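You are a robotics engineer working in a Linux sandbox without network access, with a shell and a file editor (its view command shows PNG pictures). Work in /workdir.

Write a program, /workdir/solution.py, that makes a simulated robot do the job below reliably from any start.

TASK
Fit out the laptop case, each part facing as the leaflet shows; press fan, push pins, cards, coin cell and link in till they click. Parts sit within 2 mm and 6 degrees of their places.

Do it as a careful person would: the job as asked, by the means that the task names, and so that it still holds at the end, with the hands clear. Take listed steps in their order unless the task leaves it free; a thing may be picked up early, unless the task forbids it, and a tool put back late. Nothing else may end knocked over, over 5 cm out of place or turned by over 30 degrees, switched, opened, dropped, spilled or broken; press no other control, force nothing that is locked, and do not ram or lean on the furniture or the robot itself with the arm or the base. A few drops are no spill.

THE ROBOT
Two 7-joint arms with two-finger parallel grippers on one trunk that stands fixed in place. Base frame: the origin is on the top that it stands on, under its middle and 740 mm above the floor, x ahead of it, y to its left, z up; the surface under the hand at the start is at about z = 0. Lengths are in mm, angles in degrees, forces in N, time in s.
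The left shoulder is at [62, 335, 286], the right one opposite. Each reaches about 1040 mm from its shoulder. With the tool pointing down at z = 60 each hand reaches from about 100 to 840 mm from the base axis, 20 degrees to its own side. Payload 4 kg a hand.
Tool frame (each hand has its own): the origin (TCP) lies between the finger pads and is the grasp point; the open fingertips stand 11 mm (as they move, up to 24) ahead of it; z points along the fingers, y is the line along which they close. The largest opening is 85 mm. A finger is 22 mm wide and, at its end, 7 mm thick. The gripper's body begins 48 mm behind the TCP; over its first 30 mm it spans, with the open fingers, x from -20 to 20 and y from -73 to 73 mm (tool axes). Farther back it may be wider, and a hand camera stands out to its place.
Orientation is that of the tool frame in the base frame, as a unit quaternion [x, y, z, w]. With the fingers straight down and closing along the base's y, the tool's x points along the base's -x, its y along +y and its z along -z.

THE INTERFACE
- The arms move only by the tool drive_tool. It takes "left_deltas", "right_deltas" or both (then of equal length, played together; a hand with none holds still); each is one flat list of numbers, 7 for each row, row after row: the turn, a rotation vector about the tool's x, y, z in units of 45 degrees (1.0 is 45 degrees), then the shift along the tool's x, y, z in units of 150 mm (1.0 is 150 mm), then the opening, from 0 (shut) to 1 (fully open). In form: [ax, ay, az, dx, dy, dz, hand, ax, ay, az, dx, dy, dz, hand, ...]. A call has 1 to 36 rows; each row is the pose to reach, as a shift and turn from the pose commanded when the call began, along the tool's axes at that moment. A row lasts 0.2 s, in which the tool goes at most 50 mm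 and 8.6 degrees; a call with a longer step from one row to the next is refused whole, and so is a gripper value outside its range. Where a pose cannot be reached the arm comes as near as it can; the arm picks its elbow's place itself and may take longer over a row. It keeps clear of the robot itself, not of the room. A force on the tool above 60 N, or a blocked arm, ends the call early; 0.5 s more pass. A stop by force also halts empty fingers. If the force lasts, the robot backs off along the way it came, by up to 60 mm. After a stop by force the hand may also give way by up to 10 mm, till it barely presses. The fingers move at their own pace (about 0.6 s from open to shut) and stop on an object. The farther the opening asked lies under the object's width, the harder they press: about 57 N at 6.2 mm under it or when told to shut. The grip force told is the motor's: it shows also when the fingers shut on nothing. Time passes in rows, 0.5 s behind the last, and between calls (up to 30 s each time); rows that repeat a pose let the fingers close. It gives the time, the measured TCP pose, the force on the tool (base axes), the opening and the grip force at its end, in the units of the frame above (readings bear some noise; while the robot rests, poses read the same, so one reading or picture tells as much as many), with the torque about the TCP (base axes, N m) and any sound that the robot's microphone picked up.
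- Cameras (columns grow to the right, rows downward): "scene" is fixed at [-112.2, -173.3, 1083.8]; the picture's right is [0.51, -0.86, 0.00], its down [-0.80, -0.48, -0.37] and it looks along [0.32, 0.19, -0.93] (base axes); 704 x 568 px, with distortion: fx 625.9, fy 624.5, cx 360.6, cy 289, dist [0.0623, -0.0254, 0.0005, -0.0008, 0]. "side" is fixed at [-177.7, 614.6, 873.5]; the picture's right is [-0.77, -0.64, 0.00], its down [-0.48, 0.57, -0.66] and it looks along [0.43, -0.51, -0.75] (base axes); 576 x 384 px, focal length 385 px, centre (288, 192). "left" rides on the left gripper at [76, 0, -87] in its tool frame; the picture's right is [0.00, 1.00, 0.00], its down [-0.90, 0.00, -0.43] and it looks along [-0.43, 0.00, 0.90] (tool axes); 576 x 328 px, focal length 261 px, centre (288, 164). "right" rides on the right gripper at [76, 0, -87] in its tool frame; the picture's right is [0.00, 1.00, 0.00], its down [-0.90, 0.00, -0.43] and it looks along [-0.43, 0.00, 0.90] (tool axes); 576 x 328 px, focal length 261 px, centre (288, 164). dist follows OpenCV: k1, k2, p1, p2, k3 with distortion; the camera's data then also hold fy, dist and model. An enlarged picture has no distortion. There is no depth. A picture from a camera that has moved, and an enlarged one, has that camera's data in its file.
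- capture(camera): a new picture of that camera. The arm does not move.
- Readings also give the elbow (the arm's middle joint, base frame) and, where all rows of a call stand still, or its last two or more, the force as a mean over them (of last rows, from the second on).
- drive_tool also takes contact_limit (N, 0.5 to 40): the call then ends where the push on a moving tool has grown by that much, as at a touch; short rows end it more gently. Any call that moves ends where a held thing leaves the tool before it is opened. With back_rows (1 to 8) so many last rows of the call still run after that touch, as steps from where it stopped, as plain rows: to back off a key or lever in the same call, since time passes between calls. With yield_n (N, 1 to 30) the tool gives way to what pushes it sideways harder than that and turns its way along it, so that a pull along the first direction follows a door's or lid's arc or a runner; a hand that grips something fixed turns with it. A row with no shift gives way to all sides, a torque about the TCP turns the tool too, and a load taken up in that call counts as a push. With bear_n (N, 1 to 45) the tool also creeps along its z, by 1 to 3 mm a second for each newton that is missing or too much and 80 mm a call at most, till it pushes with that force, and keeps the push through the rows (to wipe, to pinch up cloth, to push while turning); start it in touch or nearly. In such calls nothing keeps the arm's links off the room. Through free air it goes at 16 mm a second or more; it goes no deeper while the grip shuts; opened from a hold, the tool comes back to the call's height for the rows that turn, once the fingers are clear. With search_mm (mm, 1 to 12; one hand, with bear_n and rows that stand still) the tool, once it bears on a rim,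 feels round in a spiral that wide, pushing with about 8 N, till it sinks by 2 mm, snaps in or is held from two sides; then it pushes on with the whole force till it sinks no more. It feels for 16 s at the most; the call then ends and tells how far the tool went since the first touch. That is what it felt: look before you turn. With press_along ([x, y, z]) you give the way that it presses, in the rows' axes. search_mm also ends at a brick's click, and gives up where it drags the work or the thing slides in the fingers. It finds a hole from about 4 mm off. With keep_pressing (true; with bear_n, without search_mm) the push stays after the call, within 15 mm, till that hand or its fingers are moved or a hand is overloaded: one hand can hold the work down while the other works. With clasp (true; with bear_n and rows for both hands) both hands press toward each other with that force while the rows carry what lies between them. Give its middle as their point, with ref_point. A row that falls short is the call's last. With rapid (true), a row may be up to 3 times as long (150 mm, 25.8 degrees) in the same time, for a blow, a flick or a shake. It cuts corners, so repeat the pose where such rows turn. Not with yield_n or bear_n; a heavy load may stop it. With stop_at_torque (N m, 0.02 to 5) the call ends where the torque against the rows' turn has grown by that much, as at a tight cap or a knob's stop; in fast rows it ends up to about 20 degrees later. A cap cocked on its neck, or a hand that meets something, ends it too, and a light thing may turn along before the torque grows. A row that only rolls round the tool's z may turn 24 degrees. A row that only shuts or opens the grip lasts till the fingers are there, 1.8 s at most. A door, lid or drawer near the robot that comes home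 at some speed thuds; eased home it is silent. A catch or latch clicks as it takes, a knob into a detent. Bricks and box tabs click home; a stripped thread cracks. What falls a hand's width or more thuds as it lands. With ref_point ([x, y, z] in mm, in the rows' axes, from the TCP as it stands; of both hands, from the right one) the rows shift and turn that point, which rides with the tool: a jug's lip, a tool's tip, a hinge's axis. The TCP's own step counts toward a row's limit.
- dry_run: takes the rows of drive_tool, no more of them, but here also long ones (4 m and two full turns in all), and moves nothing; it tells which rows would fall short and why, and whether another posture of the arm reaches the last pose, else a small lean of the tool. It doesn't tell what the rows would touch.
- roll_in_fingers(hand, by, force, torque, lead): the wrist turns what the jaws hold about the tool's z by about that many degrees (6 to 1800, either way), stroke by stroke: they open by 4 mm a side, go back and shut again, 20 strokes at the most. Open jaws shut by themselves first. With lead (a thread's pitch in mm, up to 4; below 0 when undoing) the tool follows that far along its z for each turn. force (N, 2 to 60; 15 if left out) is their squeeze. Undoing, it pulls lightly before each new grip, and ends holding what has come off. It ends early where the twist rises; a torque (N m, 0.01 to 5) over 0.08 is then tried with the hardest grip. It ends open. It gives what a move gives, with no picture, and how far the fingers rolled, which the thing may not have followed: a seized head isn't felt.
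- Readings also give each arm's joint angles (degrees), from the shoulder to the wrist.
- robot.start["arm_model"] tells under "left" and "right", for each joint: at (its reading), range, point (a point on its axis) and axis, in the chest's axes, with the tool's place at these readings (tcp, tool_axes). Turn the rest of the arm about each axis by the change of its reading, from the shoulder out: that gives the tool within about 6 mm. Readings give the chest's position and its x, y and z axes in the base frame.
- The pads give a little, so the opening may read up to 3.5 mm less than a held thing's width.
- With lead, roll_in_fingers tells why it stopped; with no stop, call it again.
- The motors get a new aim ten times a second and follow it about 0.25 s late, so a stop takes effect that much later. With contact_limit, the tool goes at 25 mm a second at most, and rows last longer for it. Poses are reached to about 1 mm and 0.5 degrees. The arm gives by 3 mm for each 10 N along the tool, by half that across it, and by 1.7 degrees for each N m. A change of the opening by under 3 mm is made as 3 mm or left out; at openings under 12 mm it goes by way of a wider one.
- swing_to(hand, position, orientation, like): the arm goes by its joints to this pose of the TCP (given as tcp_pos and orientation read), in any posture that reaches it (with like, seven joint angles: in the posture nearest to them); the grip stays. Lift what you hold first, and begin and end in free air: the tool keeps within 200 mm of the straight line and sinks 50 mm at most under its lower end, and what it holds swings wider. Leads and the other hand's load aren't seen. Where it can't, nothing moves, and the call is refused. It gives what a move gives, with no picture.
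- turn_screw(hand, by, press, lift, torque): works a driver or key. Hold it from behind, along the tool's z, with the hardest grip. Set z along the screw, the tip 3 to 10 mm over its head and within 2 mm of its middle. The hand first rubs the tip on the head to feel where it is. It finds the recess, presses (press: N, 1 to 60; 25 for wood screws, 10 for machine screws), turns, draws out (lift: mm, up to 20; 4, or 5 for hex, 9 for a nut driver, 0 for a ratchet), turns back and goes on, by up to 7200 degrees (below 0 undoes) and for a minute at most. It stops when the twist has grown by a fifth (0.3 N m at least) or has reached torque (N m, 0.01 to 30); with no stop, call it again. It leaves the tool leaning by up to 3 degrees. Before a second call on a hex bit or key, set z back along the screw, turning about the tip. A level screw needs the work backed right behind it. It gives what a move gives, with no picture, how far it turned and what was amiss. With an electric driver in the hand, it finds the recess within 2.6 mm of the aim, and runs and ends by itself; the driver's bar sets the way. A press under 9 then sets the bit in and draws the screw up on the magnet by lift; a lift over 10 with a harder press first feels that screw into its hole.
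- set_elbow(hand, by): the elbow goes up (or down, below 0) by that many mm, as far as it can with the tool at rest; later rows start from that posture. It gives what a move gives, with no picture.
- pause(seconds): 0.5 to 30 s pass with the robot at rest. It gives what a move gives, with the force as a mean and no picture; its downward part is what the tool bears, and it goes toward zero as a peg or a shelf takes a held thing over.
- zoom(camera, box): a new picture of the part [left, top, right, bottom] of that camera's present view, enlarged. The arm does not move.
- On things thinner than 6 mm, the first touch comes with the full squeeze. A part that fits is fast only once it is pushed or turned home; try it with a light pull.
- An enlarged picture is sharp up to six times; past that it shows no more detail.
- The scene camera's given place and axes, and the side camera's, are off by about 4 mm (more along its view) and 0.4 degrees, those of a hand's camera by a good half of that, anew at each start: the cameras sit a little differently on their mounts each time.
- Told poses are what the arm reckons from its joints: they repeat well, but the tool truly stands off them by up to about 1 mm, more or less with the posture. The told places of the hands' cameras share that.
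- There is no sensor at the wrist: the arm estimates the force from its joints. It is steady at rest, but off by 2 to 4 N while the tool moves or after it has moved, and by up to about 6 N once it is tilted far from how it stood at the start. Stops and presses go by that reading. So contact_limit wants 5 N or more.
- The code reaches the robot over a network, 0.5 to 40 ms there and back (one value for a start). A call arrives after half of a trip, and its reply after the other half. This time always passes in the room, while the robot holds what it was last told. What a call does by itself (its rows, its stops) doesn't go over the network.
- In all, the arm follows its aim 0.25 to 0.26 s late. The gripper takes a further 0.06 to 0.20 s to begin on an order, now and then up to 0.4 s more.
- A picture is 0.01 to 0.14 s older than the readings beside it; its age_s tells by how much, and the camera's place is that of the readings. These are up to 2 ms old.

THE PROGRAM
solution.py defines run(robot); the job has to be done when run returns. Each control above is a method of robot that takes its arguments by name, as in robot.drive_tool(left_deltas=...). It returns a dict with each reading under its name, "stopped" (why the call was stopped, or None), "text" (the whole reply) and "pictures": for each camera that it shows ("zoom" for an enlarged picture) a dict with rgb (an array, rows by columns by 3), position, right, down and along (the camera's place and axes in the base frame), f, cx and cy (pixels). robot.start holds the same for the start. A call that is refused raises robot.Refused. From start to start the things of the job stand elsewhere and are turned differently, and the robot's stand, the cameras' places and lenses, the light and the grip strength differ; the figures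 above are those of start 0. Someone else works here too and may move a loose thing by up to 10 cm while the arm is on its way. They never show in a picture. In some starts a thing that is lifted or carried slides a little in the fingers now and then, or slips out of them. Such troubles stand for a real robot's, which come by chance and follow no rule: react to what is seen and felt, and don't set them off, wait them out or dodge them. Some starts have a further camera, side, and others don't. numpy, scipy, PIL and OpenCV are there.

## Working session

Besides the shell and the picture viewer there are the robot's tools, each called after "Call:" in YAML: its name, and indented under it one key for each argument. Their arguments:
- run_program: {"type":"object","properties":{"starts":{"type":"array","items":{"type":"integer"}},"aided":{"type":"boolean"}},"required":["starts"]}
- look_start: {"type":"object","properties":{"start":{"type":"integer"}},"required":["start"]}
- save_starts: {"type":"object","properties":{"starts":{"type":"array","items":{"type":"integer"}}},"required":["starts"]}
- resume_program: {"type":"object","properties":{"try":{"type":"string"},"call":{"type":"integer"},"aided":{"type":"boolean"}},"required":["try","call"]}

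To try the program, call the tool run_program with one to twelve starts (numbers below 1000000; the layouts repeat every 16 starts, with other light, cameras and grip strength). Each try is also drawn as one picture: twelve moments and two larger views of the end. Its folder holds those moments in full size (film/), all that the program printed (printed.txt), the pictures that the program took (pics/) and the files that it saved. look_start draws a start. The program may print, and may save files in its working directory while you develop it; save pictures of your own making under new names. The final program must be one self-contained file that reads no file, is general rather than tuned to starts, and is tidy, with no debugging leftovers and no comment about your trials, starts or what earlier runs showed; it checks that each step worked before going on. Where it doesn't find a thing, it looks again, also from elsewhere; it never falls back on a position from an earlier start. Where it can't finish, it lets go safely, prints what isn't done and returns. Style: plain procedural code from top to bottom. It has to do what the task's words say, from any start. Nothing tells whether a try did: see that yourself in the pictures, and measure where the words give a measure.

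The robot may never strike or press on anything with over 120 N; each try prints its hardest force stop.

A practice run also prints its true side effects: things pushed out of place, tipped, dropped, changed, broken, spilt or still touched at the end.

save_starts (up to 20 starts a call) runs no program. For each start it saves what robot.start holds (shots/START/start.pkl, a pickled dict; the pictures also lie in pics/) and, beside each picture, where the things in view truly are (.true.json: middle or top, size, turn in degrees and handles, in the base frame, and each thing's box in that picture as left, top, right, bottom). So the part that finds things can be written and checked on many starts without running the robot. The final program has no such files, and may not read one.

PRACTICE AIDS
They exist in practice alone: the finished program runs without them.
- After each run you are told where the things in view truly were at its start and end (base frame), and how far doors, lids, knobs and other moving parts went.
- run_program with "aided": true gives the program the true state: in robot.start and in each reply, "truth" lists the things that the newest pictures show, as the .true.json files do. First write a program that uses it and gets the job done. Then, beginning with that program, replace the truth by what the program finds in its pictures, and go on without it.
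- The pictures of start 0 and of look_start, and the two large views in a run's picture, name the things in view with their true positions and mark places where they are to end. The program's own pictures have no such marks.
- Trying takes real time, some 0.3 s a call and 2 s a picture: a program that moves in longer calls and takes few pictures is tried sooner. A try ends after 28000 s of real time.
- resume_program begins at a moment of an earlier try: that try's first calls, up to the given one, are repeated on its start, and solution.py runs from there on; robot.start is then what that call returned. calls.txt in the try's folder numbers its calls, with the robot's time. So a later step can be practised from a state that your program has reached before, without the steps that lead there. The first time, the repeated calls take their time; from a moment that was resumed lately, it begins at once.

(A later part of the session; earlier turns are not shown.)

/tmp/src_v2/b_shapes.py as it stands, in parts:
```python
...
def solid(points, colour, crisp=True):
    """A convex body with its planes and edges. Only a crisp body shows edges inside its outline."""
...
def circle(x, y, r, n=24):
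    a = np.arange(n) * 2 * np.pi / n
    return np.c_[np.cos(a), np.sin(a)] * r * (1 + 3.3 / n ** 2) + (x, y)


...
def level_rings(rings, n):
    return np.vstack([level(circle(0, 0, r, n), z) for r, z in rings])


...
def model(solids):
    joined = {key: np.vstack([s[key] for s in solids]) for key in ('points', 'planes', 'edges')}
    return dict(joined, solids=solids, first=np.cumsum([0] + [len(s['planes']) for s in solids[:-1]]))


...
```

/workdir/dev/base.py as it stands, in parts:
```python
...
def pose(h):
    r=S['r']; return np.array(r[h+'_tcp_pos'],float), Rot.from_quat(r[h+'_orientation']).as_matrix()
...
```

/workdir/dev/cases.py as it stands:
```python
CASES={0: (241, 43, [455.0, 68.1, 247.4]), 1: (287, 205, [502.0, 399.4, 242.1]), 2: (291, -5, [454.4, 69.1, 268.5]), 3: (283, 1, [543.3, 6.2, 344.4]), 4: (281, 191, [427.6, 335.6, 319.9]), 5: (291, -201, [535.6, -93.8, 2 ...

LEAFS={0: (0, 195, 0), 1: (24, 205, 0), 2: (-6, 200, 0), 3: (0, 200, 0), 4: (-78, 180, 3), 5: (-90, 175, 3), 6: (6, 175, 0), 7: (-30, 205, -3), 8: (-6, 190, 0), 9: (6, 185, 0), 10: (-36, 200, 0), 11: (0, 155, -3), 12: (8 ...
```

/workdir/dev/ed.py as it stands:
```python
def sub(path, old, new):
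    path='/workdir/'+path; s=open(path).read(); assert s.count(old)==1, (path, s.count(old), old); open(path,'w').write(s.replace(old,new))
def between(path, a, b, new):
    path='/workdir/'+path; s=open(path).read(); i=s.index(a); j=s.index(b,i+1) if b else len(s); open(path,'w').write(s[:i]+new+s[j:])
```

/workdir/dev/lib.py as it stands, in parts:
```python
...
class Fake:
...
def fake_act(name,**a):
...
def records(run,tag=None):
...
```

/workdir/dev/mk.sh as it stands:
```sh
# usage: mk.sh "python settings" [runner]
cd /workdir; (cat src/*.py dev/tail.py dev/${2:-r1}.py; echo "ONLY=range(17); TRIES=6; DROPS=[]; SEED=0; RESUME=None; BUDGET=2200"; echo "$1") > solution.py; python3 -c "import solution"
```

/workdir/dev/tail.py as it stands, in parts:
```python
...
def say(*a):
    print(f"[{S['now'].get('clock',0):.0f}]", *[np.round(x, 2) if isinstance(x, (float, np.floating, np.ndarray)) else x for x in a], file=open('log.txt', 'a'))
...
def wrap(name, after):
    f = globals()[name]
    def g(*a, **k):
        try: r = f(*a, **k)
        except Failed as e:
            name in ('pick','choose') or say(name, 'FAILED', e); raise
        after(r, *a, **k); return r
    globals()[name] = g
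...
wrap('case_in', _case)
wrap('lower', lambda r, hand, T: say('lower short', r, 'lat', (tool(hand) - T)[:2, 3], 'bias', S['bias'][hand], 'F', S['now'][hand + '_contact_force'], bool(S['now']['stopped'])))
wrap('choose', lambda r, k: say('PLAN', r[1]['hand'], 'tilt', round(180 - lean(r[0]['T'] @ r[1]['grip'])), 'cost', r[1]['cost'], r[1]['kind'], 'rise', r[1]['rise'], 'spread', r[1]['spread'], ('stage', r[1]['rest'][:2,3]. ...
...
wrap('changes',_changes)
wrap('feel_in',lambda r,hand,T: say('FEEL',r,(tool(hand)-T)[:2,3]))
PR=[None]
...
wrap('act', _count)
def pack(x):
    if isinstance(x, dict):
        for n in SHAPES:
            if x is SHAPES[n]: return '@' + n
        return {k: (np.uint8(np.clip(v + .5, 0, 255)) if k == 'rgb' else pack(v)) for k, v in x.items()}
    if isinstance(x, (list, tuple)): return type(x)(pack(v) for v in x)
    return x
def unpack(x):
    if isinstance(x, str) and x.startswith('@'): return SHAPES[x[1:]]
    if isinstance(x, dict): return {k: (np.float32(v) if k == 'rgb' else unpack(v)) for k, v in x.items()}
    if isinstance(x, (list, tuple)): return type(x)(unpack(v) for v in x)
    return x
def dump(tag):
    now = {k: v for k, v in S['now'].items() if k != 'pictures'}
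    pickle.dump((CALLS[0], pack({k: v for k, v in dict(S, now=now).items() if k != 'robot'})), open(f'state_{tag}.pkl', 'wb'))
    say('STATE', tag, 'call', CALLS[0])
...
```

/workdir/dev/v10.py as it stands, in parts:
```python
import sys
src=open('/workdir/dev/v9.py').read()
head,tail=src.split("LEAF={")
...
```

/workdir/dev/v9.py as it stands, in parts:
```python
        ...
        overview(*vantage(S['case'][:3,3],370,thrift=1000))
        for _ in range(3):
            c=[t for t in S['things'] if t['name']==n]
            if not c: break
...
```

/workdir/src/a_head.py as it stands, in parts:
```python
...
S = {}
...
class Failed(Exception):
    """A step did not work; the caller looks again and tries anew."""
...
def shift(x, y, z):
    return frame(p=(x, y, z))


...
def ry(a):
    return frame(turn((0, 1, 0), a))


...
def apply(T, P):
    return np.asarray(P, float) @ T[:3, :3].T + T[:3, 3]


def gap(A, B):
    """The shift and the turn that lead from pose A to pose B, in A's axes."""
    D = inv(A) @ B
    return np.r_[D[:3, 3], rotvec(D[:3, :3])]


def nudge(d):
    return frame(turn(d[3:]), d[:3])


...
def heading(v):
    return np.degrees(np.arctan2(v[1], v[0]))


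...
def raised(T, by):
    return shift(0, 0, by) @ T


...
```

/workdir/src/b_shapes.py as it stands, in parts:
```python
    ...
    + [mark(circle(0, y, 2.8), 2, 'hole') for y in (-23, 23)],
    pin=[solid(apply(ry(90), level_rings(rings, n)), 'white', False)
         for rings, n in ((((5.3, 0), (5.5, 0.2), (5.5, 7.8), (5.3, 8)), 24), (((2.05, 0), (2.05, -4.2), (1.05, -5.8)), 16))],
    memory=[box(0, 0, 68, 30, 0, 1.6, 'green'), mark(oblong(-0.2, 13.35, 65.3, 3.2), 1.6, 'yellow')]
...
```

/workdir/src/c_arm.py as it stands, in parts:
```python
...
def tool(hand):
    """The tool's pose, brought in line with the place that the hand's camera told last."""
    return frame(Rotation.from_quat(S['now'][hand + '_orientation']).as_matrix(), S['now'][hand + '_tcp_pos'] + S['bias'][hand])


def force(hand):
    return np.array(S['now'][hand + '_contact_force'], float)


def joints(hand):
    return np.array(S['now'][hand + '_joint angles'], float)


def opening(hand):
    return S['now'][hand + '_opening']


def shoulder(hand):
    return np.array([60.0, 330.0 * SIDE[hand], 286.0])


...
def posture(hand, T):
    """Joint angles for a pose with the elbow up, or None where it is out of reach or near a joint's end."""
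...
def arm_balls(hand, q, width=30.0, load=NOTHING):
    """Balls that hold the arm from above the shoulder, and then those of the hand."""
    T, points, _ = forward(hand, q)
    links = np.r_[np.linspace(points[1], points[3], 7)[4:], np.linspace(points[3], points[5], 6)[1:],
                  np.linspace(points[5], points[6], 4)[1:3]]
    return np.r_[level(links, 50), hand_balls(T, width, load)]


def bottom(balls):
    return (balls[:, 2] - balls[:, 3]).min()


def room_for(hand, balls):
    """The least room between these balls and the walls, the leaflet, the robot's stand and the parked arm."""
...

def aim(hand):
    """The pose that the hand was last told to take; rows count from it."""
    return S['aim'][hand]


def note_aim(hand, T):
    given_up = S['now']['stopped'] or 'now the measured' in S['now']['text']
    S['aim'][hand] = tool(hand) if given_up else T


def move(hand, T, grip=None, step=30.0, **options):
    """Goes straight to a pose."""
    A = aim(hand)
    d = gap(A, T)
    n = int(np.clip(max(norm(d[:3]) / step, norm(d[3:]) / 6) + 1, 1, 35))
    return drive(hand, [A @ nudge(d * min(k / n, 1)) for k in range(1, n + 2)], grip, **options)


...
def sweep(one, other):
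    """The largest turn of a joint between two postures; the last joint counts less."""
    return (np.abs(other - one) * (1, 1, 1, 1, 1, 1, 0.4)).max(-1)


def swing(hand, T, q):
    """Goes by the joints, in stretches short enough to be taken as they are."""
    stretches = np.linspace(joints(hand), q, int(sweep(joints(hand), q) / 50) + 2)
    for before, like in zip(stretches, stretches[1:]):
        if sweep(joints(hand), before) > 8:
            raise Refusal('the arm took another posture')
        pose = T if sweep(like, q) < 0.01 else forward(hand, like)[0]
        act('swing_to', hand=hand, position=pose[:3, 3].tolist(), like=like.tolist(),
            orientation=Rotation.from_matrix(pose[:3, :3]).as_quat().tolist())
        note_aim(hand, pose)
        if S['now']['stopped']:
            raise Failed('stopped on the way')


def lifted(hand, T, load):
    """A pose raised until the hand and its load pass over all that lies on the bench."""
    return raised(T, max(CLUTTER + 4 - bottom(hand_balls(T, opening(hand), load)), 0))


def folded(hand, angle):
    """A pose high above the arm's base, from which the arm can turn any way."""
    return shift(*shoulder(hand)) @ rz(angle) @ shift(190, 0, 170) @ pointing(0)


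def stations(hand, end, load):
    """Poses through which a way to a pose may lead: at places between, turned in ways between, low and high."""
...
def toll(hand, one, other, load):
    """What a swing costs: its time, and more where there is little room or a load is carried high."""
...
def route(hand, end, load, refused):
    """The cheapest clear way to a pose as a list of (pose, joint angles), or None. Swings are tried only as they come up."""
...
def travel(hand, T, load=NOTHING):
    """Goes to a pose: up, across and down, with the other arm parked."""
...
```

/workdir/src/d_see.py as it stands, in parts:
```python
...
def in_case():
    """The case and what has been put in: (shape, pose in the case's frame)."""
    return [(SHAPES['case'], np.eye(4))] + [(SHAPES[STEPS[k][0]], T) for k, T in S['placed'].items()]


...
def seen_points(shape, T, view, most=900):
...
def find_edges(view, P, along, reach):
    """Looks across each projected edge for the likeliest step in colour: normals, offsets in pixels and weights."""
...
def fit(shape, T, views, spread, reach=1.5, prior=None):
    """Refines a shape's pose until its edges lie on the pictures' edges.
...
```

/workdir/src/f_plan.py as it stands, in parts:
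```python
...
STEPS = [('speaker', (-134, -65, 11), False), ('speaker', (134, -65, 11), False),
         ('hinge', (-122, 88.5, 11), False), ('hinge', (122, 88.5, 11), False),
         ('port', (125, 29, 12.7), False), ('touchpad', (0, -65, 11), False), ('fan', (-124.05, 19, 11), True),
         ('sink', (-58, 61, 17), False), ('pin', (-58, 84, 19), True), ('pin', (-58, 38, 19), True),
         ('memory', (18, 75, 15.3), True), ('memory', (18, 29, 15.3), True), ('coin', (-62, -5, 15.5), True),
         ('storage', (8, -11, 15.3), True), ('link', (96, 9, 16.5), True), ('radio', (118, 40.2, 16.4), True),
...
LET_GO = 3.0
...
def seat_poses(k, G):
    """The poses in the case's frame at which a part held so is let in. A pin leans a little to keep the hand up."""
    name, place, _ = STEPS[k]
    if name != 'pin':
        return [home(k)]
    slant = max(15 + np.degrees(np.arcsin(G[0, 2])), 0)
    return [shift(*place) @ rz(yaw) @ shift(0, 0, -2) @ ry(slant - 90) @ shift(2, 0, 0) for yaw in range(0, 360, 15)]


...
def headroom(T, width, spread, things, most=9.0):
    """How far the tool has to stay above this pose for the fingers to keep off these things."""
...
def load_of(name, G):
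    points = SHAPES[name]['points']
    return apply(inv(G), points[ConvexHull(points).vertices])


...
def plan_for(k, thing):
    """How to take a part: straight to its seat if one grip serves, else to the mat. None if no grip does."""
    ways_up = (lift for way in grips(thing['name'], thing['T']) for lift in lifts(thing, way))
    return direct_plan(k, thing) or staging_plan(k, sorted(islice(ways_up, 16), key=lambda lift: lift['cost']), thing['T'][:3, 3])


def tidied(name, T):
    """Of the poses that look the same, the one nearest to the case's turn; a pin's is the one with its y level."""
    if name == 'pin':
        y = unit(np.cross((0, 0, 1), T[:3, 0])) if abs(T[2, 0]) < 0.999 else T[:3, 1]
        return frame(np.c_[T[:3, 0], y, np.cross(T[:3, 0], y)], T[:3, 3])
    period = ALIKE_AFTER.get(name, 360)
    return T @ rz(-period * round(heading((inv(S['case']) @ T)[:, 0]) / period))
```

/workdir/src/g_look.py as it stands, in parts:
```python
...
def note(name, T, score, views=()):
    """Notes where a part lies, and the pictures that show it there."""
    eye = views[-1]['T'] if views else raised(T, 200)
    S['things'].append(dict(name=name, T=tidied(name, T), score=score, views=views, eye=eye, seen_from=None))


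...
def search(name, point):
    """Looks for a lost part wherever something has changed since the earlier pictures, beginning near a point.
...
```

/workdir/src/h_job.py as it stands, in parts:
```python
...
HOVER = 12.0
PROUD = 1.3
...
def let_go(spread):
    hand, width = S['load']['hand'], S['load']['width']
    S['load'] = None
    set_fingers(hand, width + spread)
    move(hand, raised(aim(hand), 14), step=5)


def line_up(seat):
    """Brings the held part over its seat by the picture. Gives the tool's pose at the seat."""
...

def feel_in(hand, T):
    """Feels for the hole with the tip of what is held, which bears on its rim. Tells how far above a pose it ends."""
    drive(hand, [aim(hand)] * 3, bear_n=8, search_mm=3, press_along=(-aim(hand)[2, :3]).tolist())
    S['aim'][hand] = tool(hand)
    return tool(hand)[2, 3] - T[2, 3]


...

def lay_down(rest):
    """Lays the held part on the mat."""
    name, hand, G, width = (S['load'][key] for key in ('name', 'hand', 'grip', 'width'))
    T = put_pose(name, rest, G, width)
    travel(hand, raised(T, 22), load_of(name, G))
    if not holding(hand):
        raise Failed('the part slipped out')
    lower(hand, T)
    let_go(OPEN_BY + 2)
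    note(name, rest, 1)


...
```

View /tmp/a.png

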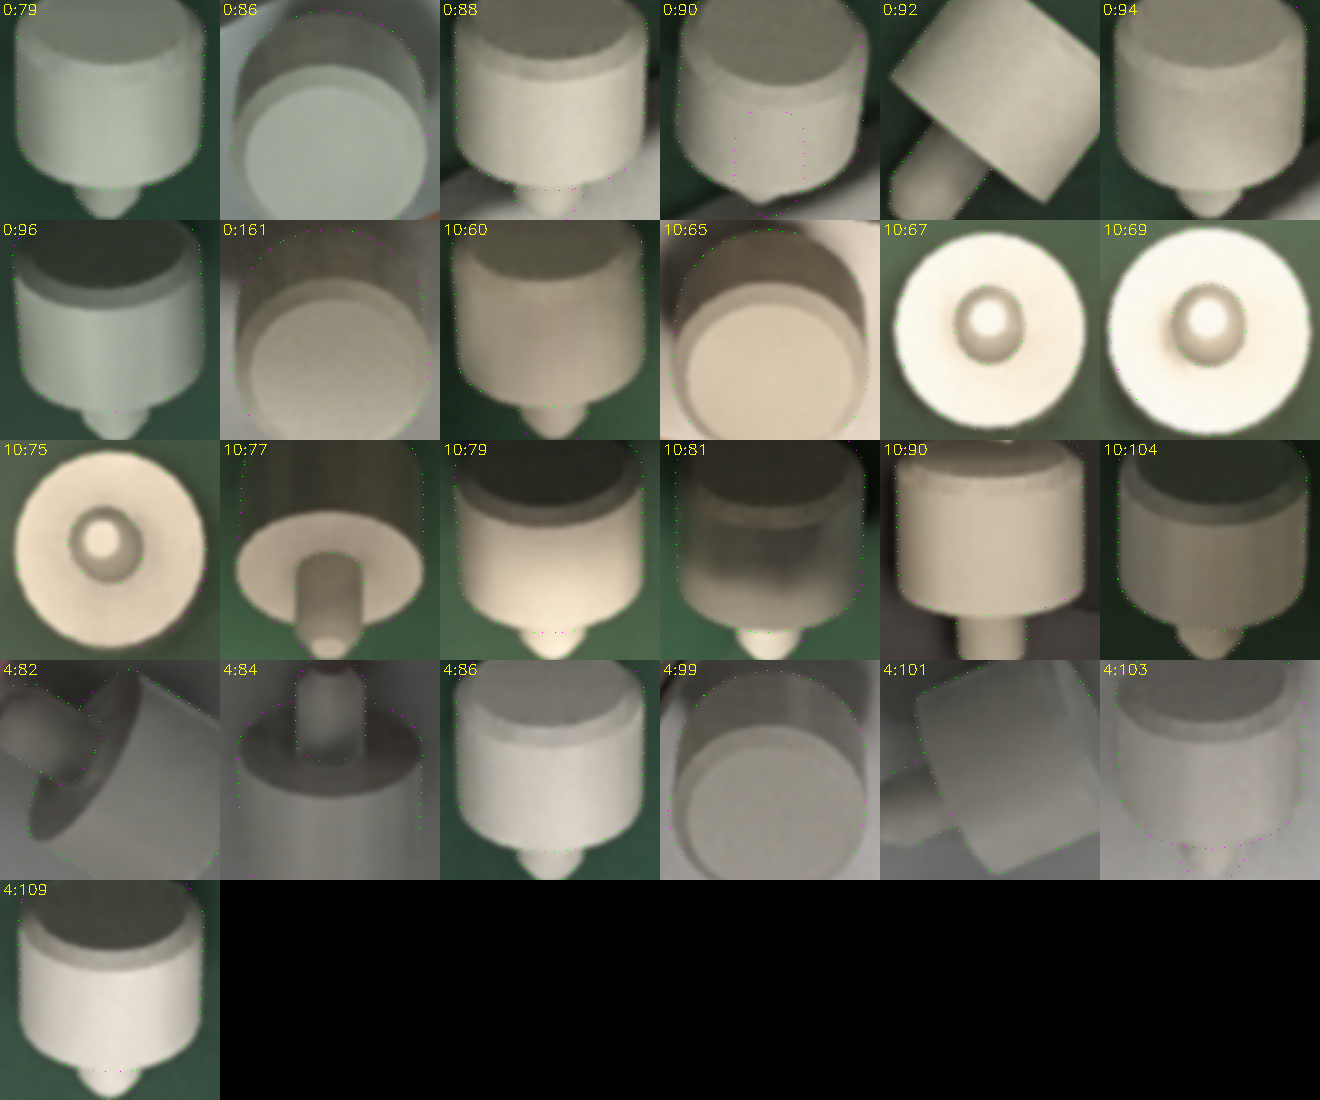

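```bash
cd /workdir; cat > /tmp/p4.py <<'E'
exec(open('/workdir/dev/lib.py').read())
D=[]
for run in ('019_start0','019_start10','019_start4'):
    for r in records(run,('locate',)):
        if r.get('name')=='pin' and r['r'][0]>.57: D.append((r['views'],r['r'][1],run[9:]+':'+str(r['n'])))
def mk(p,crisp=True):
    R,H,c,d,r,L,t,r2=p
    return model([solid(apply(ry(90), level_rings(rings, n)), 'white', cr) for rings,n,cr in ((((R,0),(R,H-d),(R-c,H)),24,crisp),(((r,0),(r,t-L),(r2,-L)),16,False))])
def score(p,show=False):
    sh=mk(p); tot=0
    for i,(views,T,tag) in enumerate(D):
        U,s=fit(sh,T,views,(3,3,3,.01,8,8),.5); e=[]
        for v in views:
            pts,al=seen_points(sh,U,v); P=apply(U,pts); n,off,w=find_edges(v,P,al@U[:3,:3].T,3); sc=v['f']/norm(P.mean(0)-v['T'][:3,3]); e.append(np.mean(np.minimum(w/.5,1)*np.exp(-(off/sc/.2)**2)))
        tot+=np.mean(e)
        if show: print(tag,s,np.round(e,2),U[:3,3],round(np.degrees(np.arcsin(U[2,0])),1),'was',T[:3,3],round(np.degrees(np.arcsin(T[2,0])),1)); D[i]=(views,U,tag)
    return tot/len(D)
p=np.array([5.5,8,.8,.8,2.0,6,1.6,1.0]); best=score(p,True); print(best)
for step in (.2,.1):
  for j in range(8):
    for s in (1,-1):
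        while True:
            q=p.copy(); q[j]+=s*step; v=score(q)
            if v>best+5e-4: p,best=q,v
            else: break
  print(p,best)
score(p,True)
E
timeout 560 python3 /tmp/p4.py
```

```text
0:79 [0.93 0.9 ] [0.73 0.7 ] [393.4  -94.17   5.84] -0.1 was [393.42 -94.09   6.16] -0.0
0:88 [0.93 0.91] [0.68 0.69] [ 381.22 -425.86    7.54] -10.3 was [ 381.29 -425.83    7.84] -9.8
0:92 [0.87 0.92] [0.76 0.79] [ 388.45 -427.62    6.64] 0.9 was [ 388.49 -427.61    6.35] 1.3
0:94 [0.89 0.9 ] [0.74 0.77] [ 388.62 -428.18    6.71] 0.3 was [ 388.69 -428.11    6.91] 0.7
0:96 [0.95 0.94] [0.79 0.72] [ 106.38 -169.41    5.35] 0.0 was [ 106.17 -169.67    5.17] 1.5
10:60 [0.94 0.87] [0.8  0.75] [  45.95 -148.65    6.71] -0.6 was [  45.59 -148.97    6.8 ] -4.8
10:67 [0.93 1.  ] [0.82 0.85] [ 129.47 -221.8     8.3 ] -87.5 was [ 129.41 -221.83    8.31] -87.6
10:69 [0.91 1.  ] [0.76 0.83] [ 129.24 -222.17    7.78] -87.5 was [ 129.15 -222.18    7.72] -87.7
10:75 [0.97 0.91] [0.87 0.82] [  40.38 -225.94    8.64] -88.1 was [  40.39 -225.92    8.92] -87.6
10:77 [0.94 0.95] [0.84 0.85] [  39.92 -225.95    9.41] -89.1 was [  39.96 -225.83    9.71] -85.4
10:79 [0.89 0.95] [0.78 0.8 ] [ 111.95 -141.79    6.49] -0.6 was [ 111.75 -141.78    6.95] 2.7
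10:90 [0.93 0.93] [0.65 0.65] [265.51 284.8   19.06] 0.8 was [265.45 285.03  18.88] 1.6
10:104 [0.95 0.98] [0.77 0.76] [397.29  52.25   6.01] -0.1 was [397.35  52.27   6.3 ] 0.4
4:82 [0.9  0.83] [0.71 0.69] [ 156.76 -255.05   13.49] 0.6 was [ 156.87 -254.89   13.47] 0.8
4:84 [0.82 0.73] [0.56 0.4 ] [ 157.1  -254.5    13.99] 1.1 was [ 157.12 -254.43   13.91] -1.4
4:86 [0.91 0.96] [0.77 0.76] [280.01 -18.33   5.27] 0.2 was [280.2  -18.17   5.21] 1.4
4:101 [0.81 0.83] [0.68 0.73] [ 320.3  -193.67   13.07] 0.2 was [ 320.64 -193.5    13.8 ] 0.2
4:103 [0.81 0.77] [0.73 0.67] [ 320.23 -192.51   12.34] -0.4 was [ 320.24 -192.53   13.08] -0.7
4:109 [0.93 0.94] [0.81 0.81] [103.65 202.     6.4 ] -0.7 was [103.59 202.04   6.41] 1.9
0.7438970799158523
[5.5 8.  1.  0.6 2.  5.6 1.4 1. ] 0.7783020321892197
[5.5 8.  0.8 0.7 2.  5.6 1.4 1. ] 0.7912452076390025
0:79 [0.96 0.91] [0.8  0.77] [393.42 -94.13   5.84] 0.6 was [393.4  -94.17   5.84] -0.1
0:88 [0.97 0.95] [0.75 0.72] [ 381.23 -425.81    7.51] -9.7 was [ 381.22 -425.86    7.54] -10.3
0:92 [0.92 0.93] [0.75 0.81] [ 388.47 -427.6     6.73] 1.2 was [ 388.45 -427.62    6.64] 0.9
0:94 [0.94 0.92] [0.84 0.84] [ 388.66 -428.15    6.69] 1.1 was [ 388.62 -428.18    6.71] 0.3
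0:96 [1.   0.95] [0.85 0.81] [ 106.36 -169.41    5.5 ] 0.3 was [ 106.38 -169.41    5.35] 0.0
10:60 [0.97 0.85] [0.89 0.81] [  45.93 -148.65    6.73] 0.2 was [  45.95 -148.65    6.71] -0.6
10:67 [0.93 1.  ] [0.82 0.83] [ 129.47 -221.8     8.31] -87.7 was [ 129.47 -221.8     8.3 ] -87.5
10:69 [0.93 1.  ] [0.78 0.82] [ 129.25 -222.17    7.8 ] -87.5 was [ 129.24 -222.17    7.78] -87.5
10:75 [0.97 0.88] [0.9  0.81] [  40.37 -225.94    8.66] -88.6 was [  40.38 -225.94    8.64] -88.1
10:77 [0.94 0.94] [0.85 0.86] [  39.92 -225.96    9.43] -89.1 was [  39.92 -225.95    9.41] -89.1
10:79 [0.89 0.96] [0.86 0.89] [ 112.02 -141.78    6.46] -0.2 was [ 111.95 -141.79    6.49] -0.6
10:90 [0.96 0.95] [0.69 0.61] [265.49 284.89  19.2 ] -0.5 was [265.51 284.8   19.06] 0.8
10:104 [0.96 0.99] [0.85 0.83] [397.34  52.25   5.99] 0.5 was [397.29  52.25   6.01] -0.1
4:82 [0.96 0.86] [0.8 0.7] [ 156.78 -255.04   13.5 ] 0.4 was [ 156.76 -255.05   13.49] 0.6
4:84 [0.72 0.84] [0.47 0.5 ] [ 157.06 -254.56   14.02] 1.9 was [ 157.1  -254.5    13.99] 1.1
4:86 [1.   0.98] [0.86 0.82] [279.99 -18.31   5.41] 0.4 was [280.01 -18.33   5.27] 0.2
4:101 [0.84 0.86] [0.73 0.8 ] [ 320.29 -193.65   13.09] 0.4 was [ 320.3  -193.67   13.07] 0.2
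4:103 [0.86 0.79] [0.81 0.71] [ 320.23 -192.5    12.35] 0.2 was [ 320.23 -192.51   12.34] -0.4
4:109 [0.97 0.94] [0.93 0.89] [103.63 202.02   6.39] 0.0 was [103.65 202.     6.4 ] -0.7
```

```bash
cd /workdir; cat > dev/zs.py <<'E'
import re,sys,glob
for d in sorted(glob.glob('/workdir/runs/'+sys.argv[1]+'*')):
    L=open(d+'/log.txt').read().split('\n'); z={'left':[],'right':[]}; last=None; sh={'left':[],'right':[]}; hand=None; stage=0
    for l in L:
        if ' fix ' in l: print(d[-11:],re.sub(' +',' ',l))
        m=re.search(r'locate \d+ (\w+) (\S+) \[\s*(\S+)\s+(\S+)\s+(\S+?)\s*\]',l)
        if m: last=(m[1],float(m[5]))
        m=re.search(r'PLAN (left|right)',l)
        if m:
            hand=m[1]; stage=0
            if last and last[0] not in('pin','sink','hinge') and abs(last[1]-13)<3: z[hand].append(f'{last[0][:3]}{last[1]-13:+.1f}')
            name=last[0]
        if 'inhand' in l: stage=1
        m=re.search(r'lower short (\S+)',l)
        if m and stage==1: sh[hand].append(f'{name[:3]}{float(m[1]):+.1f}'); stage=2
    for h in z: print('   ',h,'z',*z[h],'\n       short',*sh[h])
E
python3 dev/zs.py 019
```

```text
/019_start0 [32] fix left [ 2.04 1.45 -1.79 -0.03 -0.05 -0. ]
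/019_start0 [51] fix right [-2.35 1.89 2.37 -0.04 -0.01 0.03]
    left z spe+0.1 spe-0.3 fan-0.1 mem-0.4 sto+0.2 lin+0.4 bat-1.7 
       short spe-0.0 spe+0.1 hin+1.1 hin-0.1 hin-0.1 pin+8.2 pin+4.7 pin+8.3 mem+0.0 sto+0.1 lin+0.9 bat+1.8 bat+0.9
    right z por+0.5 tou+0.6 mem+0.6 coi+1.3 rad+0.6 
       short por+1.3 tou+0.5 fan+0.6 sin+1.3 mem+0.3 coi-0.3 rad+0.8
019_start10 [32] fix left [ 2. 1.07 0.15 -0. -0.07 0.2 ]
019_start10 [48] fix right [-1.4 0.6 1.45 -0.03 0.03 0.02]
    left z spe+0.6 spe+0.4 lin+1.7 rad+0.8 bat-1.2 
       short spe-0.0 spe-0.0 hin+0.1 hin+0.7 sin+0.6 pin-0.1 lin+0.1 rad-0.9 bat-0.1
    right z por+0.1 tou+0.4 fan+0.4 mem+0.4 mem+0.5 coi+1.1 sto+0.2 
       short por+1.6 tou-0.6 fan+0.2 pin+9.8 pin+5.2 mem-0.0 mem-0.1 coi+0.2 sto-0.0
/019_start4 [31] fix left [ 0.9 -0.57 -5.47 -0.03 -0.05 0.04]
/019_start4 [47] fix right [ 1.61 1.29 -0.03 -0.01 -0.14 0.03]
    left z spe+0.8 spe+0.6 fan+0.6 mem+0.8 lin+1.5 rad-0.6 bat-0.1 
       short spe-0.2 spe+0.5 fan-0.6 sin+0.3 lin+0.9 rad-0.7 bat+0.0
    right z por-0.1 tou+0.5 mem-0.1 coi+0.8 sto+0.1 
       short hin+1.2 hin+3.4 hin+0.5 por+1.9 por+1.6 tou+0.2 pin+9.0 pin+4.2 pin+3.0 pin+0.2 pin+0.5 mem+0.3 mem+0.2 coi-0.3 sto+0.8
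```

```bash
cd /workdir; python3 - <<'E'
exec(open('/workdir/dev/ed.py').read())
sub('src/b_shapes.py',"""    pin=[solid(apply(ry(90), level_rings(rings, n)), 'white', False)
         for rings, n in ((((5.3, 0), (5.5, 0.2), (5.5, 7.8), (5.3, 8)), 24), (((2.05, 0), (2.05, -4.2), (1.05, -5.8)), 16))],""",
"""    pin=[solid(apply(ry(90), level_rings(((5.5, 0), (5.5, 7.3), (4.7, 8)), 24)), 'white'),
         solid(apply(ry(90), level_rings(((2, 0), (2, -4.2), (1, -5.6)), 16)), 'white', False)],""")
between('src/c_arm.py','def aim(hand):','def move(','''def aim(hand):
    """The pose that the hand was last told to take; rows count from it."""
    return shift(*S['bias'][hand]) @ S['aim'][hand]


def note_aim(hand, T):
    given_up = S['now']['stopped'] or 'now the measured' in S['now']['text']
    S['aim'][hand] = shift(*-S['bias'][hand]) @ (tool(hand) if given_up else T)


def trim_aim(hand):
    """A hand in free air stands near its aim, so the reading corrects what the aim is thought to be."""
    d = gap(aim(hand), tool(hand))
    S['aim'][hand] = S['aim'][hand] @ nudge(d * (1 if norm(d[:3]) > 1.2 else 0.4))


''')
sub('src/c_arm.py',"position=pose[:3, 3].tolist(), like","position=(pose[:3, 3] - S['bias'][hand]).tolist(), like")
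sub('src/d_see.py',"""S['now'][hand + '_tcp_pos']
    return dict(T=camera""","""S['now'][hand + '_tcp_pos']
    trim_aim(hand)
    return dict(T=camera""")
sub('src/f_plan.py',"shift(0, 0, -2) @ ry(slant - 90) @ shift(2, 0, 0)","shift(0, 0, -5) @ ry(slant - 90) @ shift(5, 0, 0)")
between('src/h_job.py','def feel_in(','def lay_down(','''def ease_in(hand, T):
    """Goes down in small steps and feels at rest after each, since the arm feels little while a level tool moves.
    Tells by how much it fell short."""
    move(hand, raised(T, 6), step=3)
    before = force(hand)[2]
    for height in (4.6, 3.3, 2.2, 1.1, 0):
        if move(hand, raised(T, height)) or force(hand)[2] - before > 4.5:
            break
    return tool(hand)[2, 3] - T[2, 3]


def set_in(k, seat):
    """Carries the held part to its seat, lines it up and lets it in. Where a pin misses its hole, it is tried all round."""
    load, pressed, is_pin = S['load'], STEPS[k][2], STEPS[k][0] == 'pin'
    hand = load['hand']
    travel(hand, raised(S['case'] @ seat @ load['grip'], HOVER), load_of(load['name'], load['grip']))
    for attempt, aside in enumerate([(0, 0)] * (3 - is_pin) + [*circle(0, 0, 1.1, 5)] * is_pin):
        goal = shift(*aside, 0) @ line_up(seat)
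        rise = max(headroom(seat @ load['grip'], load['width'] - 1, 0, in_case()), PROUD * pressed)
        if rise > 6:
            raise Failed('the part has slid too far in the fingers')
        short = (ease_in if is_pin else lower)(hand, raised(goal, rise + 0.2))
        if short < 1.8 + 0.5 * attempt * (not is_pin):
            return let_go(LET_GO)
        move(hand, raised(goal, HOVER), step=8)
    raise Failed('the part did not go into its seat')


''')
sub('src/h_job.py',"    for _ in range(3):\n        if not move(hand, T, step=2.5, contact_limit=7)","    for limit in (7, 8.5, 10):\n        if not move(hand, T, step=2.5, contact_limit=limit)")
sub('dev/tail.py',"wrap('feel_in',lambda r,hand,T: say('FEEL',r,(tool(hand)-T)[:2,3]))","wrap('ease_in',lambda r,hand,T: say('EASE short',r,(tool(hand)-T)[:2,3],force(hand)))")
sub('dev/tail.py'," 'bias', S['bias'][hand],","")
E
cat > /tmp/p5.py <<'E'
exec(open('/workdir/dev/v9.py').read().split('LEAF={')[0])
src=open('/workdir/dev/tail.py').read(); exec(src[src.index('def pack('):src.index('def dump(')])
_,st=pickle.load(open('runs/019_start10/state_9.pkl','rb')); S.update(unpack(st),robot=Fake(10))
r=[r for r in records('019_start10',('locate',)) if r['n']==79][0]; T=tidied('pin',r['r'][1]); S['things']=[]; note('pin',T,1); t=S['things'][0]
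o=plan_for(9,t); h=o['hand']; pose=T@o['grip']; print(h,o['kind'],posture(h,pose)); load=load_of('pin',o['grip'])
end=lifted(h,raised(S['case']@o['seat']@o['grip'],HOVER),load); print(end[:3,3],posture(h,end),room_for(h,arm_balls(h,posture(h,end),11,load)))
A=lifted(h,pose,load); fake_act('swing_to',hand=h,position=A[:3,3],orientation=Rotation.from_matrix(A[:3,:3]).as_quat(),like=posture(h,A)); S['now'][h+'_opening']=11
print(room_for(h,arm_balls(h,joints(h),11,load)))
w=route(h,end,load,[]); print(w and [(p[:3,3].round(),q.round()) for p,q in w])
E
python3 /tmp/p5.py; bash dev/pl.sh 019_start4 200 | sed -n '/====== 11/,/====== 12/p' | head -30
```

```text
left square [ 88.65  43.36   0.   101.05   9.13  35.8   84.09]
[266.85 274.75  55.91] [ -61.16   71.28    0.    133.54  -52.07   58.21 -159.96] 62.807815842276284
43.24543381821306
None
[1269] ====== 11 memory
[1313] locate 130 memory 0.26 [392.8 87.4 -3.6] yaw -90 lean 28.8 moved 3 TRUE(360,182,17 yaw -90 tilt 0 z[16, 19])
[1358] changes 131 0.011
[1358] seek memory 0.88(281,-107,15)
[1375] changes 132 0.213
[1375] seek memory 0.88(281,-107,15)
[1378] changes 133 0.051
[1378] seek memory 0.88(281,-107,15) 0.30(391,85,0)
[1381] refused left [-1. 0. 15.6 85.5 3.1 86.7 -13.9] -> [-90. -16. 0. 92. -0. 104. 0.] [399. 447. 424.] [60. 520. 456.] other [-8.2 -16. 1.3 92.1 0.4 103.8 -0.3]
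[1398] changes 134 0.141
[1398] seek memory 0.88(281,-107,15) 0.30(391,85,0)
[1409] changes 135 0.059
[1409] seek memory 0.88(281,-107,15) 0.30(391,85,0)
[1425] changes 136 0.043
[1425] seek memory 0.88(281,-107,15) 0.30(391,85,0)
[1440] changes 137 0.013
[1440] seek memory 0.88(281,-107,15) 0.30(391,85,0)
[1449] changes 138 0.156
[1449] seek memory 0.88(281,-107,15) 0.30(391,85,0)
[1452] changes 139 0.008
[1452] seek memory 0.88(281,-107,15) 0.30(391,85,0)
[1458] changes 140 0.091
[1458] seek memory 0.88(281,-107,15) 0.30(391,85,0)
[1477] locate 142 memory 0.94 [280.4 -106.1 12.9] yaw 85 lean 0.7 moved 1 TRUE(280,-107,15 yaw 85 tilt 0 z[13, 17])
[1477] PLAN right tilt 0 cost 1.42 (0, 0, True) rise 0.0 spread 8.0 
[1480] lower short 0.16 lat [0.47 0.17] bias [0.77 0.56 0.18] F [-3.3, 0.9, 4.8] False
[1483] picked 30.0 16.9
[1494] inhand 143 memory [0.09 0.07 0.08 0.03 0.02 0.09] [0.83]
[1498] lower short 0.17 lat [0.38 0.1 ] bias [0.41 0.01 0.26] F [-0.4, 1.7, 1.9] False
[1505] CHECK 147 [0.42 0.81 0.56] [0.92 0.93] TRUE(314,182,19 yaw -90 tilt 0 z[17, 20])
```

```bash
cd /workdir; cat >> /tmp/p5.py <<'E'
st=[(T,posture(h,T)) for T in stations(h,end,load)]; q1=posture(h,end); q0=joints(h)
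print(len(st),sum(q is not None for T,q in st))
for T,q in st:
    if q is None: continue
    a,b=toll(h,q0,q,load),toll(h,q,q1,load)
    if b<np.inf or a<np.inf and sweep(q,q1)<130: print(T[:3,3].round(),q.round(),round(a,1),round(b,1))
for q in np.linspace(posture(h,folded(h,heading(end[:3,3]-shoulder(h)))),q1,12): b=arm_balls(h,q,11,load); print(q.round(),round(room_for(h,b)),round(bottom(b)))
E
python3 /tmp/p5.py
```

```text
left square [ 88.65  43.36   0.   101.05   9.13  35.8   84.09]
[266.85 274.75  55.91] [ -61.16   71.28    0.    133.54  -52.07   58.21 -159.96] 62.807815842276284
43.24543381821306
None
198 160
[ 76. 141. 456.] [ 85. -16.   0.  92.   0. 104.   0.] 50.7 68.1
[244. 281. 456.] [ 15. -16.   0.  92.   0. 104.  -0.] 55.7 45.7
[267. 275. 101.] [ -61.   63.    0.  137.  -50.   61. -164.] inf 3.7
[211. 136. 152.] [ 58.   5.   0. 137.   8.  36. 116.] 12.5 inf
[211. 136. 322.] [ 58. -10.   0. 113.   5.  74. 121.] 31.8 38.1
[267. 275. 152.] [ 17.  -1.   0. 143.   3.  33. 161.] 18.9 inf
[267. 275. 322.] [ 17. -17.   0. 118.   2.  74. 163.] 40.5 43.1
[290. 200.  62.] [ 33.  23.   0. 143.  16.  10. 131.] 4.1 inf
[290. 200.  77.] [ 33.  19.   0. 142.  12.  14. 136.] 6.0 inf
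[290. 200. 152.] [ 33.   6.   0. 135.   5.  34. 143.] 15.3 inf
[290. 200. 322.] [ 33.  -9.   0. 112.   3.  72. 147.] 33.4 inf
[260.  60.  62.] [ 58.  28.   0. 129.  13.  21. 111.] 3.2 inf
[260.  60.  77.] [ 58.  25.   0. 128.  11.  24. 112.] 4.5 inf
[260.  60. 152.] [ 58.  15.   0. 123.   7.  40. 117.] 10.7 inf
[260.  60. 322.] [ 58.   2.   0. 102.   5.  73. 121.] 25.9 inf
[ 81.  81. 322.] [ 92.  -8.   0. 111.   5.  77.  87.] inf 46.4
[302. 265. 152.] [ 17.   4.   0. 138.   3.  33. 161.] 18.2 inf
[302. 265. 322.] [ 17. -12.   0. 114.   2.  72. 163.] 39.4 40.5
[155.  -3. 151.] [ 59.  32.   0. 102. -18.  70. -17.] 10.3 inf
[155.  -3. 321.] [ 59.  21.   0.  85. -17.  97. -25.] 28.5 36.3
[211. 136. 151.] [ 40.  25.   0. 115. -10.  67.  -2.] 11.6 inf
[211. 136. 321.] [40. 11.  0. 98. -9. 97. -7.] 29.9 36.2
[267. 275. 151.] [ 17.  24.   0. 119.   2.  66.  14.] 14.9 inf
[267. 275. 321.] [ 17.   9.   0. 101.   2.  98.  15.] 34.9 30.4
[290. 200. 151.] [ 26.  28.   0. 110.  -3.  70.   7.] 13.4 inf
[290. 200. 321.] [ 26.  15.   0.  93.  -3. 100.   6.] 31.2 31.1
[260.  60. 151.] [ 44.  34.   0.  99. -11.  74.  -6.] 10.9 inf
[260.  60. 321.] [ 44.  23.   0.  82. -11. 101. -11.] 29.8 inf
[ 81.  81. 151.] [ 62.  22.   0. 122. -21.  60. -16.] 13.3 18.8
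[ 81.  81. 321.] [ 62.   6.   0. 104. -18.  91. -27.] 28.5 42.9
[302. 265.  76.] [ 17.  36.   0. 116.   2.  57.  13.] 5.7 inf
[302. 265. 151.] [ 17.  27.   0. 112.   2.  69.  14.] 14.7 inf
[302. 265. 321.] [ 17.  14.   0.  95.   2. 100.  15.] 34.3 28.8
[ 100. -142.  326.] [  53.   17.    0.  109.  -63.   67. -142.] 36.9 inf
[155.  -3. 156.] [ 30.  34.   0. 129. -62.  62. -99.] inf 14.7
[155.  -3. 326.] [  30.   11.    0.  117.  -52.   81. -129.] 35.4 33.0
[211. 136. 156.] [  4.  35.   0. 127. -39.  69. -95.] inf 13.8
[211. 136. 326.] [   4.   13.    0.  115.  -36.   95. -115.] 35.5 29.5
[267. 275. 156.] [-16.  39.   0. 113. -21.  80. -92.] 15.3 11.0
[267. 275. 326.] [ -16.   21.    0.  103.  -22.  107. -102.] 40.7 24.6
[290. 200. 156.] [ -5.  40.   0. 111. -30.  79. -97.] inf 11.7
[290. 200. 326.] [  -5.   22.    0.  101.  -30.  104. -111.] 37.2 25.2
[260.  60. 156.] [  14.   38.    0.  115.  -46.   72. -103.] inf 12.7
[260.  60. 326.] [  14.   20.    0.  105.  -43.   93. -124.] 34.0 28.9
[ 81.  81. 326.] [  21.   -2.    0.  132.  -47.   85. -123.] 37.4 36.8
[302. 265. 156.] [-14.  41.   0. 107. -23.  84. -95.] 15.1 10.6
[302. 265. 326.] [ -14.   25.    0.   97.  -24.  108. -105.] 39.5 23.6
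[267. 275.  56.] [ -61.   71.    0.  134.  -52.   58. -160.] inf 1.8
[267. 275.  71.] [ -61.   69.    0.  135.  -51.   59. -161.] inf 2.2
[267. 275. 316.] [-61.  19.   0. 137. -42.  93. 164.] 45.0 54.4
[290. 200.  56.] [ -46.   76.    0.  141.  -74.   59. -143.] inf 3.1
[290. 200.  71.] [ -46.   73.    0.  142.  -73.   60. -145.] inf 3.8
[302. 265.  56.] [ -54.   70.    0.  132.  -58.   62. -160.] inf 2.1
[302. 265.  71.] [ -54.   68.    0.  133.  -58.   63. -162.] inf 2.6
[302. 265. 316.] [-54.  20.   0. 135. -49.  91. 161.] 43.1 52.2
[211. 136.  63.] [ 52.  23.   0. 142.   0.  16. 128.] 5.6 inf
[211. 136.  78.] [ 52.  19.   0. 141.   0.  20. 128.] 5.6 inf
[211. 136. 153.] [ 52.   6.   0. 134.   0.  40. 128.] 12.3 inf
[211. 136. 323.] [ 52.  -8.   0. 111.   0.  77. 128.] 30.6 37.8
[267. 275. 323.] [ 15. -13.   0. 115.   0.  78. 165.] 40.3 43.8
[290. 200.  63.] [ 29.  24.   0. 139.   0.  18. 151.] 4.3 inf
[290. 200.  78.] [ 29.  21.   0. 138.   0.  22. 151.] 6.3 inf
[290. 200. 153.] [ 29.   8.   0. 131.   0.  40. 151.] 15.5 inf
[290. 200. 323.] [ 29.  -6.   0. 109.   0.  77. 151.] 33.9 inf
[260.  60.  63.] [ 53.  28.   0. 126.   0.  26. 127.] 3.4 inf
[260.  60.  78.] [ 53.  26.   0. 125.   0.  29. 127.] 4.7 inf
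[260.  60. 153.] [ 53.  16.   0. 120.   0.  44. 127.] 11.2 inf
[260.  60. 323.] [ 53.   4.   0.  99.   0.  77. 127.] 25.1 inf
[ 81.  81. 323.] [ 85.  -8.   0. 111.   0.  77.  95.] 32.8 45.5
[211. 136.  63.] [ 52.  23.   0. 142.   0.  16.  23.] 3.5 inf
[211. 136.  78.] [ 52.  19.   0. 141.   0.  20.  23.] 5.1 inf
[211. 136. 153.] [ 52.   6.   0. 134.   0.  40.  23.] 12.3 inf
[211. 136. 323.] [ 52.  -8.   0. 111.   0.  77.  23.] 30.6 37.2
[267. 275. 153.] [ 15.   2.   0. 139.   0.  39.  60.] 18.7 17.3
[267. 275. 323.] [ 15. -13.   0. 115.   0.  78.  60.] 40.3 32.5
[290. 200.  63.] [ 29.  24.   0. 139.   0.  18.  45.] 4.3 inf
[290. 200.  78.] [ 29.  21.   0. 138.   0.  22.  45.] 6.3 inf
[290. 200. 153.] [ 29.   8.   0. 131.   0.  40.  45.] 15.5 inf
[290. 200. 323.] [ 29.  -6.   0. 109.   0.  77.  45.] 33.9 30.5
[260.  60.  63.] [ 53.  28.   0. 126.   0.  26.  21.] 3.4 inf
[260.  60.  78.] [ 53.  26.   0. 125.   0.  29.  21.] 4.7 inf
[260.  60. 153.] [ 53.  16.   0. 120.   0.  44.  21.] 11.2 inf
[260.  60. 323.] [53.  4.  0. 99.  0. 77. 21.] 25.1 inf
[ 81.  81. 153.] [ 85.   7.   0. 134.   0.  40. -10.] 17.4 19.8
[ 81.  81. 323.] [ 85.  -8.   0. 111.   0.  77. -10.] 30.3 45.0
[302. 265.  63.] [ 15.  23.   0. 141.   0.  16.  60.] 4.9 inf
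[302. 265.  78.] [ 15.  20.   0. 140.   0.  20.  60.] 7.2 inf
[302. 265. 153.] [ 15.   7.   0. 134.   0.  40.  60.] 18.0 inf
[302. 265. 323.] [ 15.  -8.   0. 111.   0.  77.  60.] 39.2 30.6
[ 15. -16.   0.  92.   0. 104.  -0.] 142 429
[  8.  -8.   0.  96.  -5. 100. -15.] 142 383
[  1.  -0.   0. 100.  -9.  96. -29.] 143 334
[ -6.   8.   0. 103. -14.  91. -44.] 144 286
[-13.  16.   0. 107. -19.  87. -58.] 144 240
[-20.  24.   0. 111. -24.  83. -73.] 135 197
[-27.  32.   0. 115. -28.  79. -87.] 121 159
[ -33.   40.    0.  118.  -33.   75. -102.] 109 116
[ -40.   48.    0.  122.  -38.   71. -116.] 86 80
[ -47.   55.    0.  126.  -43.   67. -131.] 78 56
[ -54.   63.    0.  130.  -47.   62. -145.] 82 45
[ -61.   71.    0.  134.  -52.   58. -160.] 63 35
```

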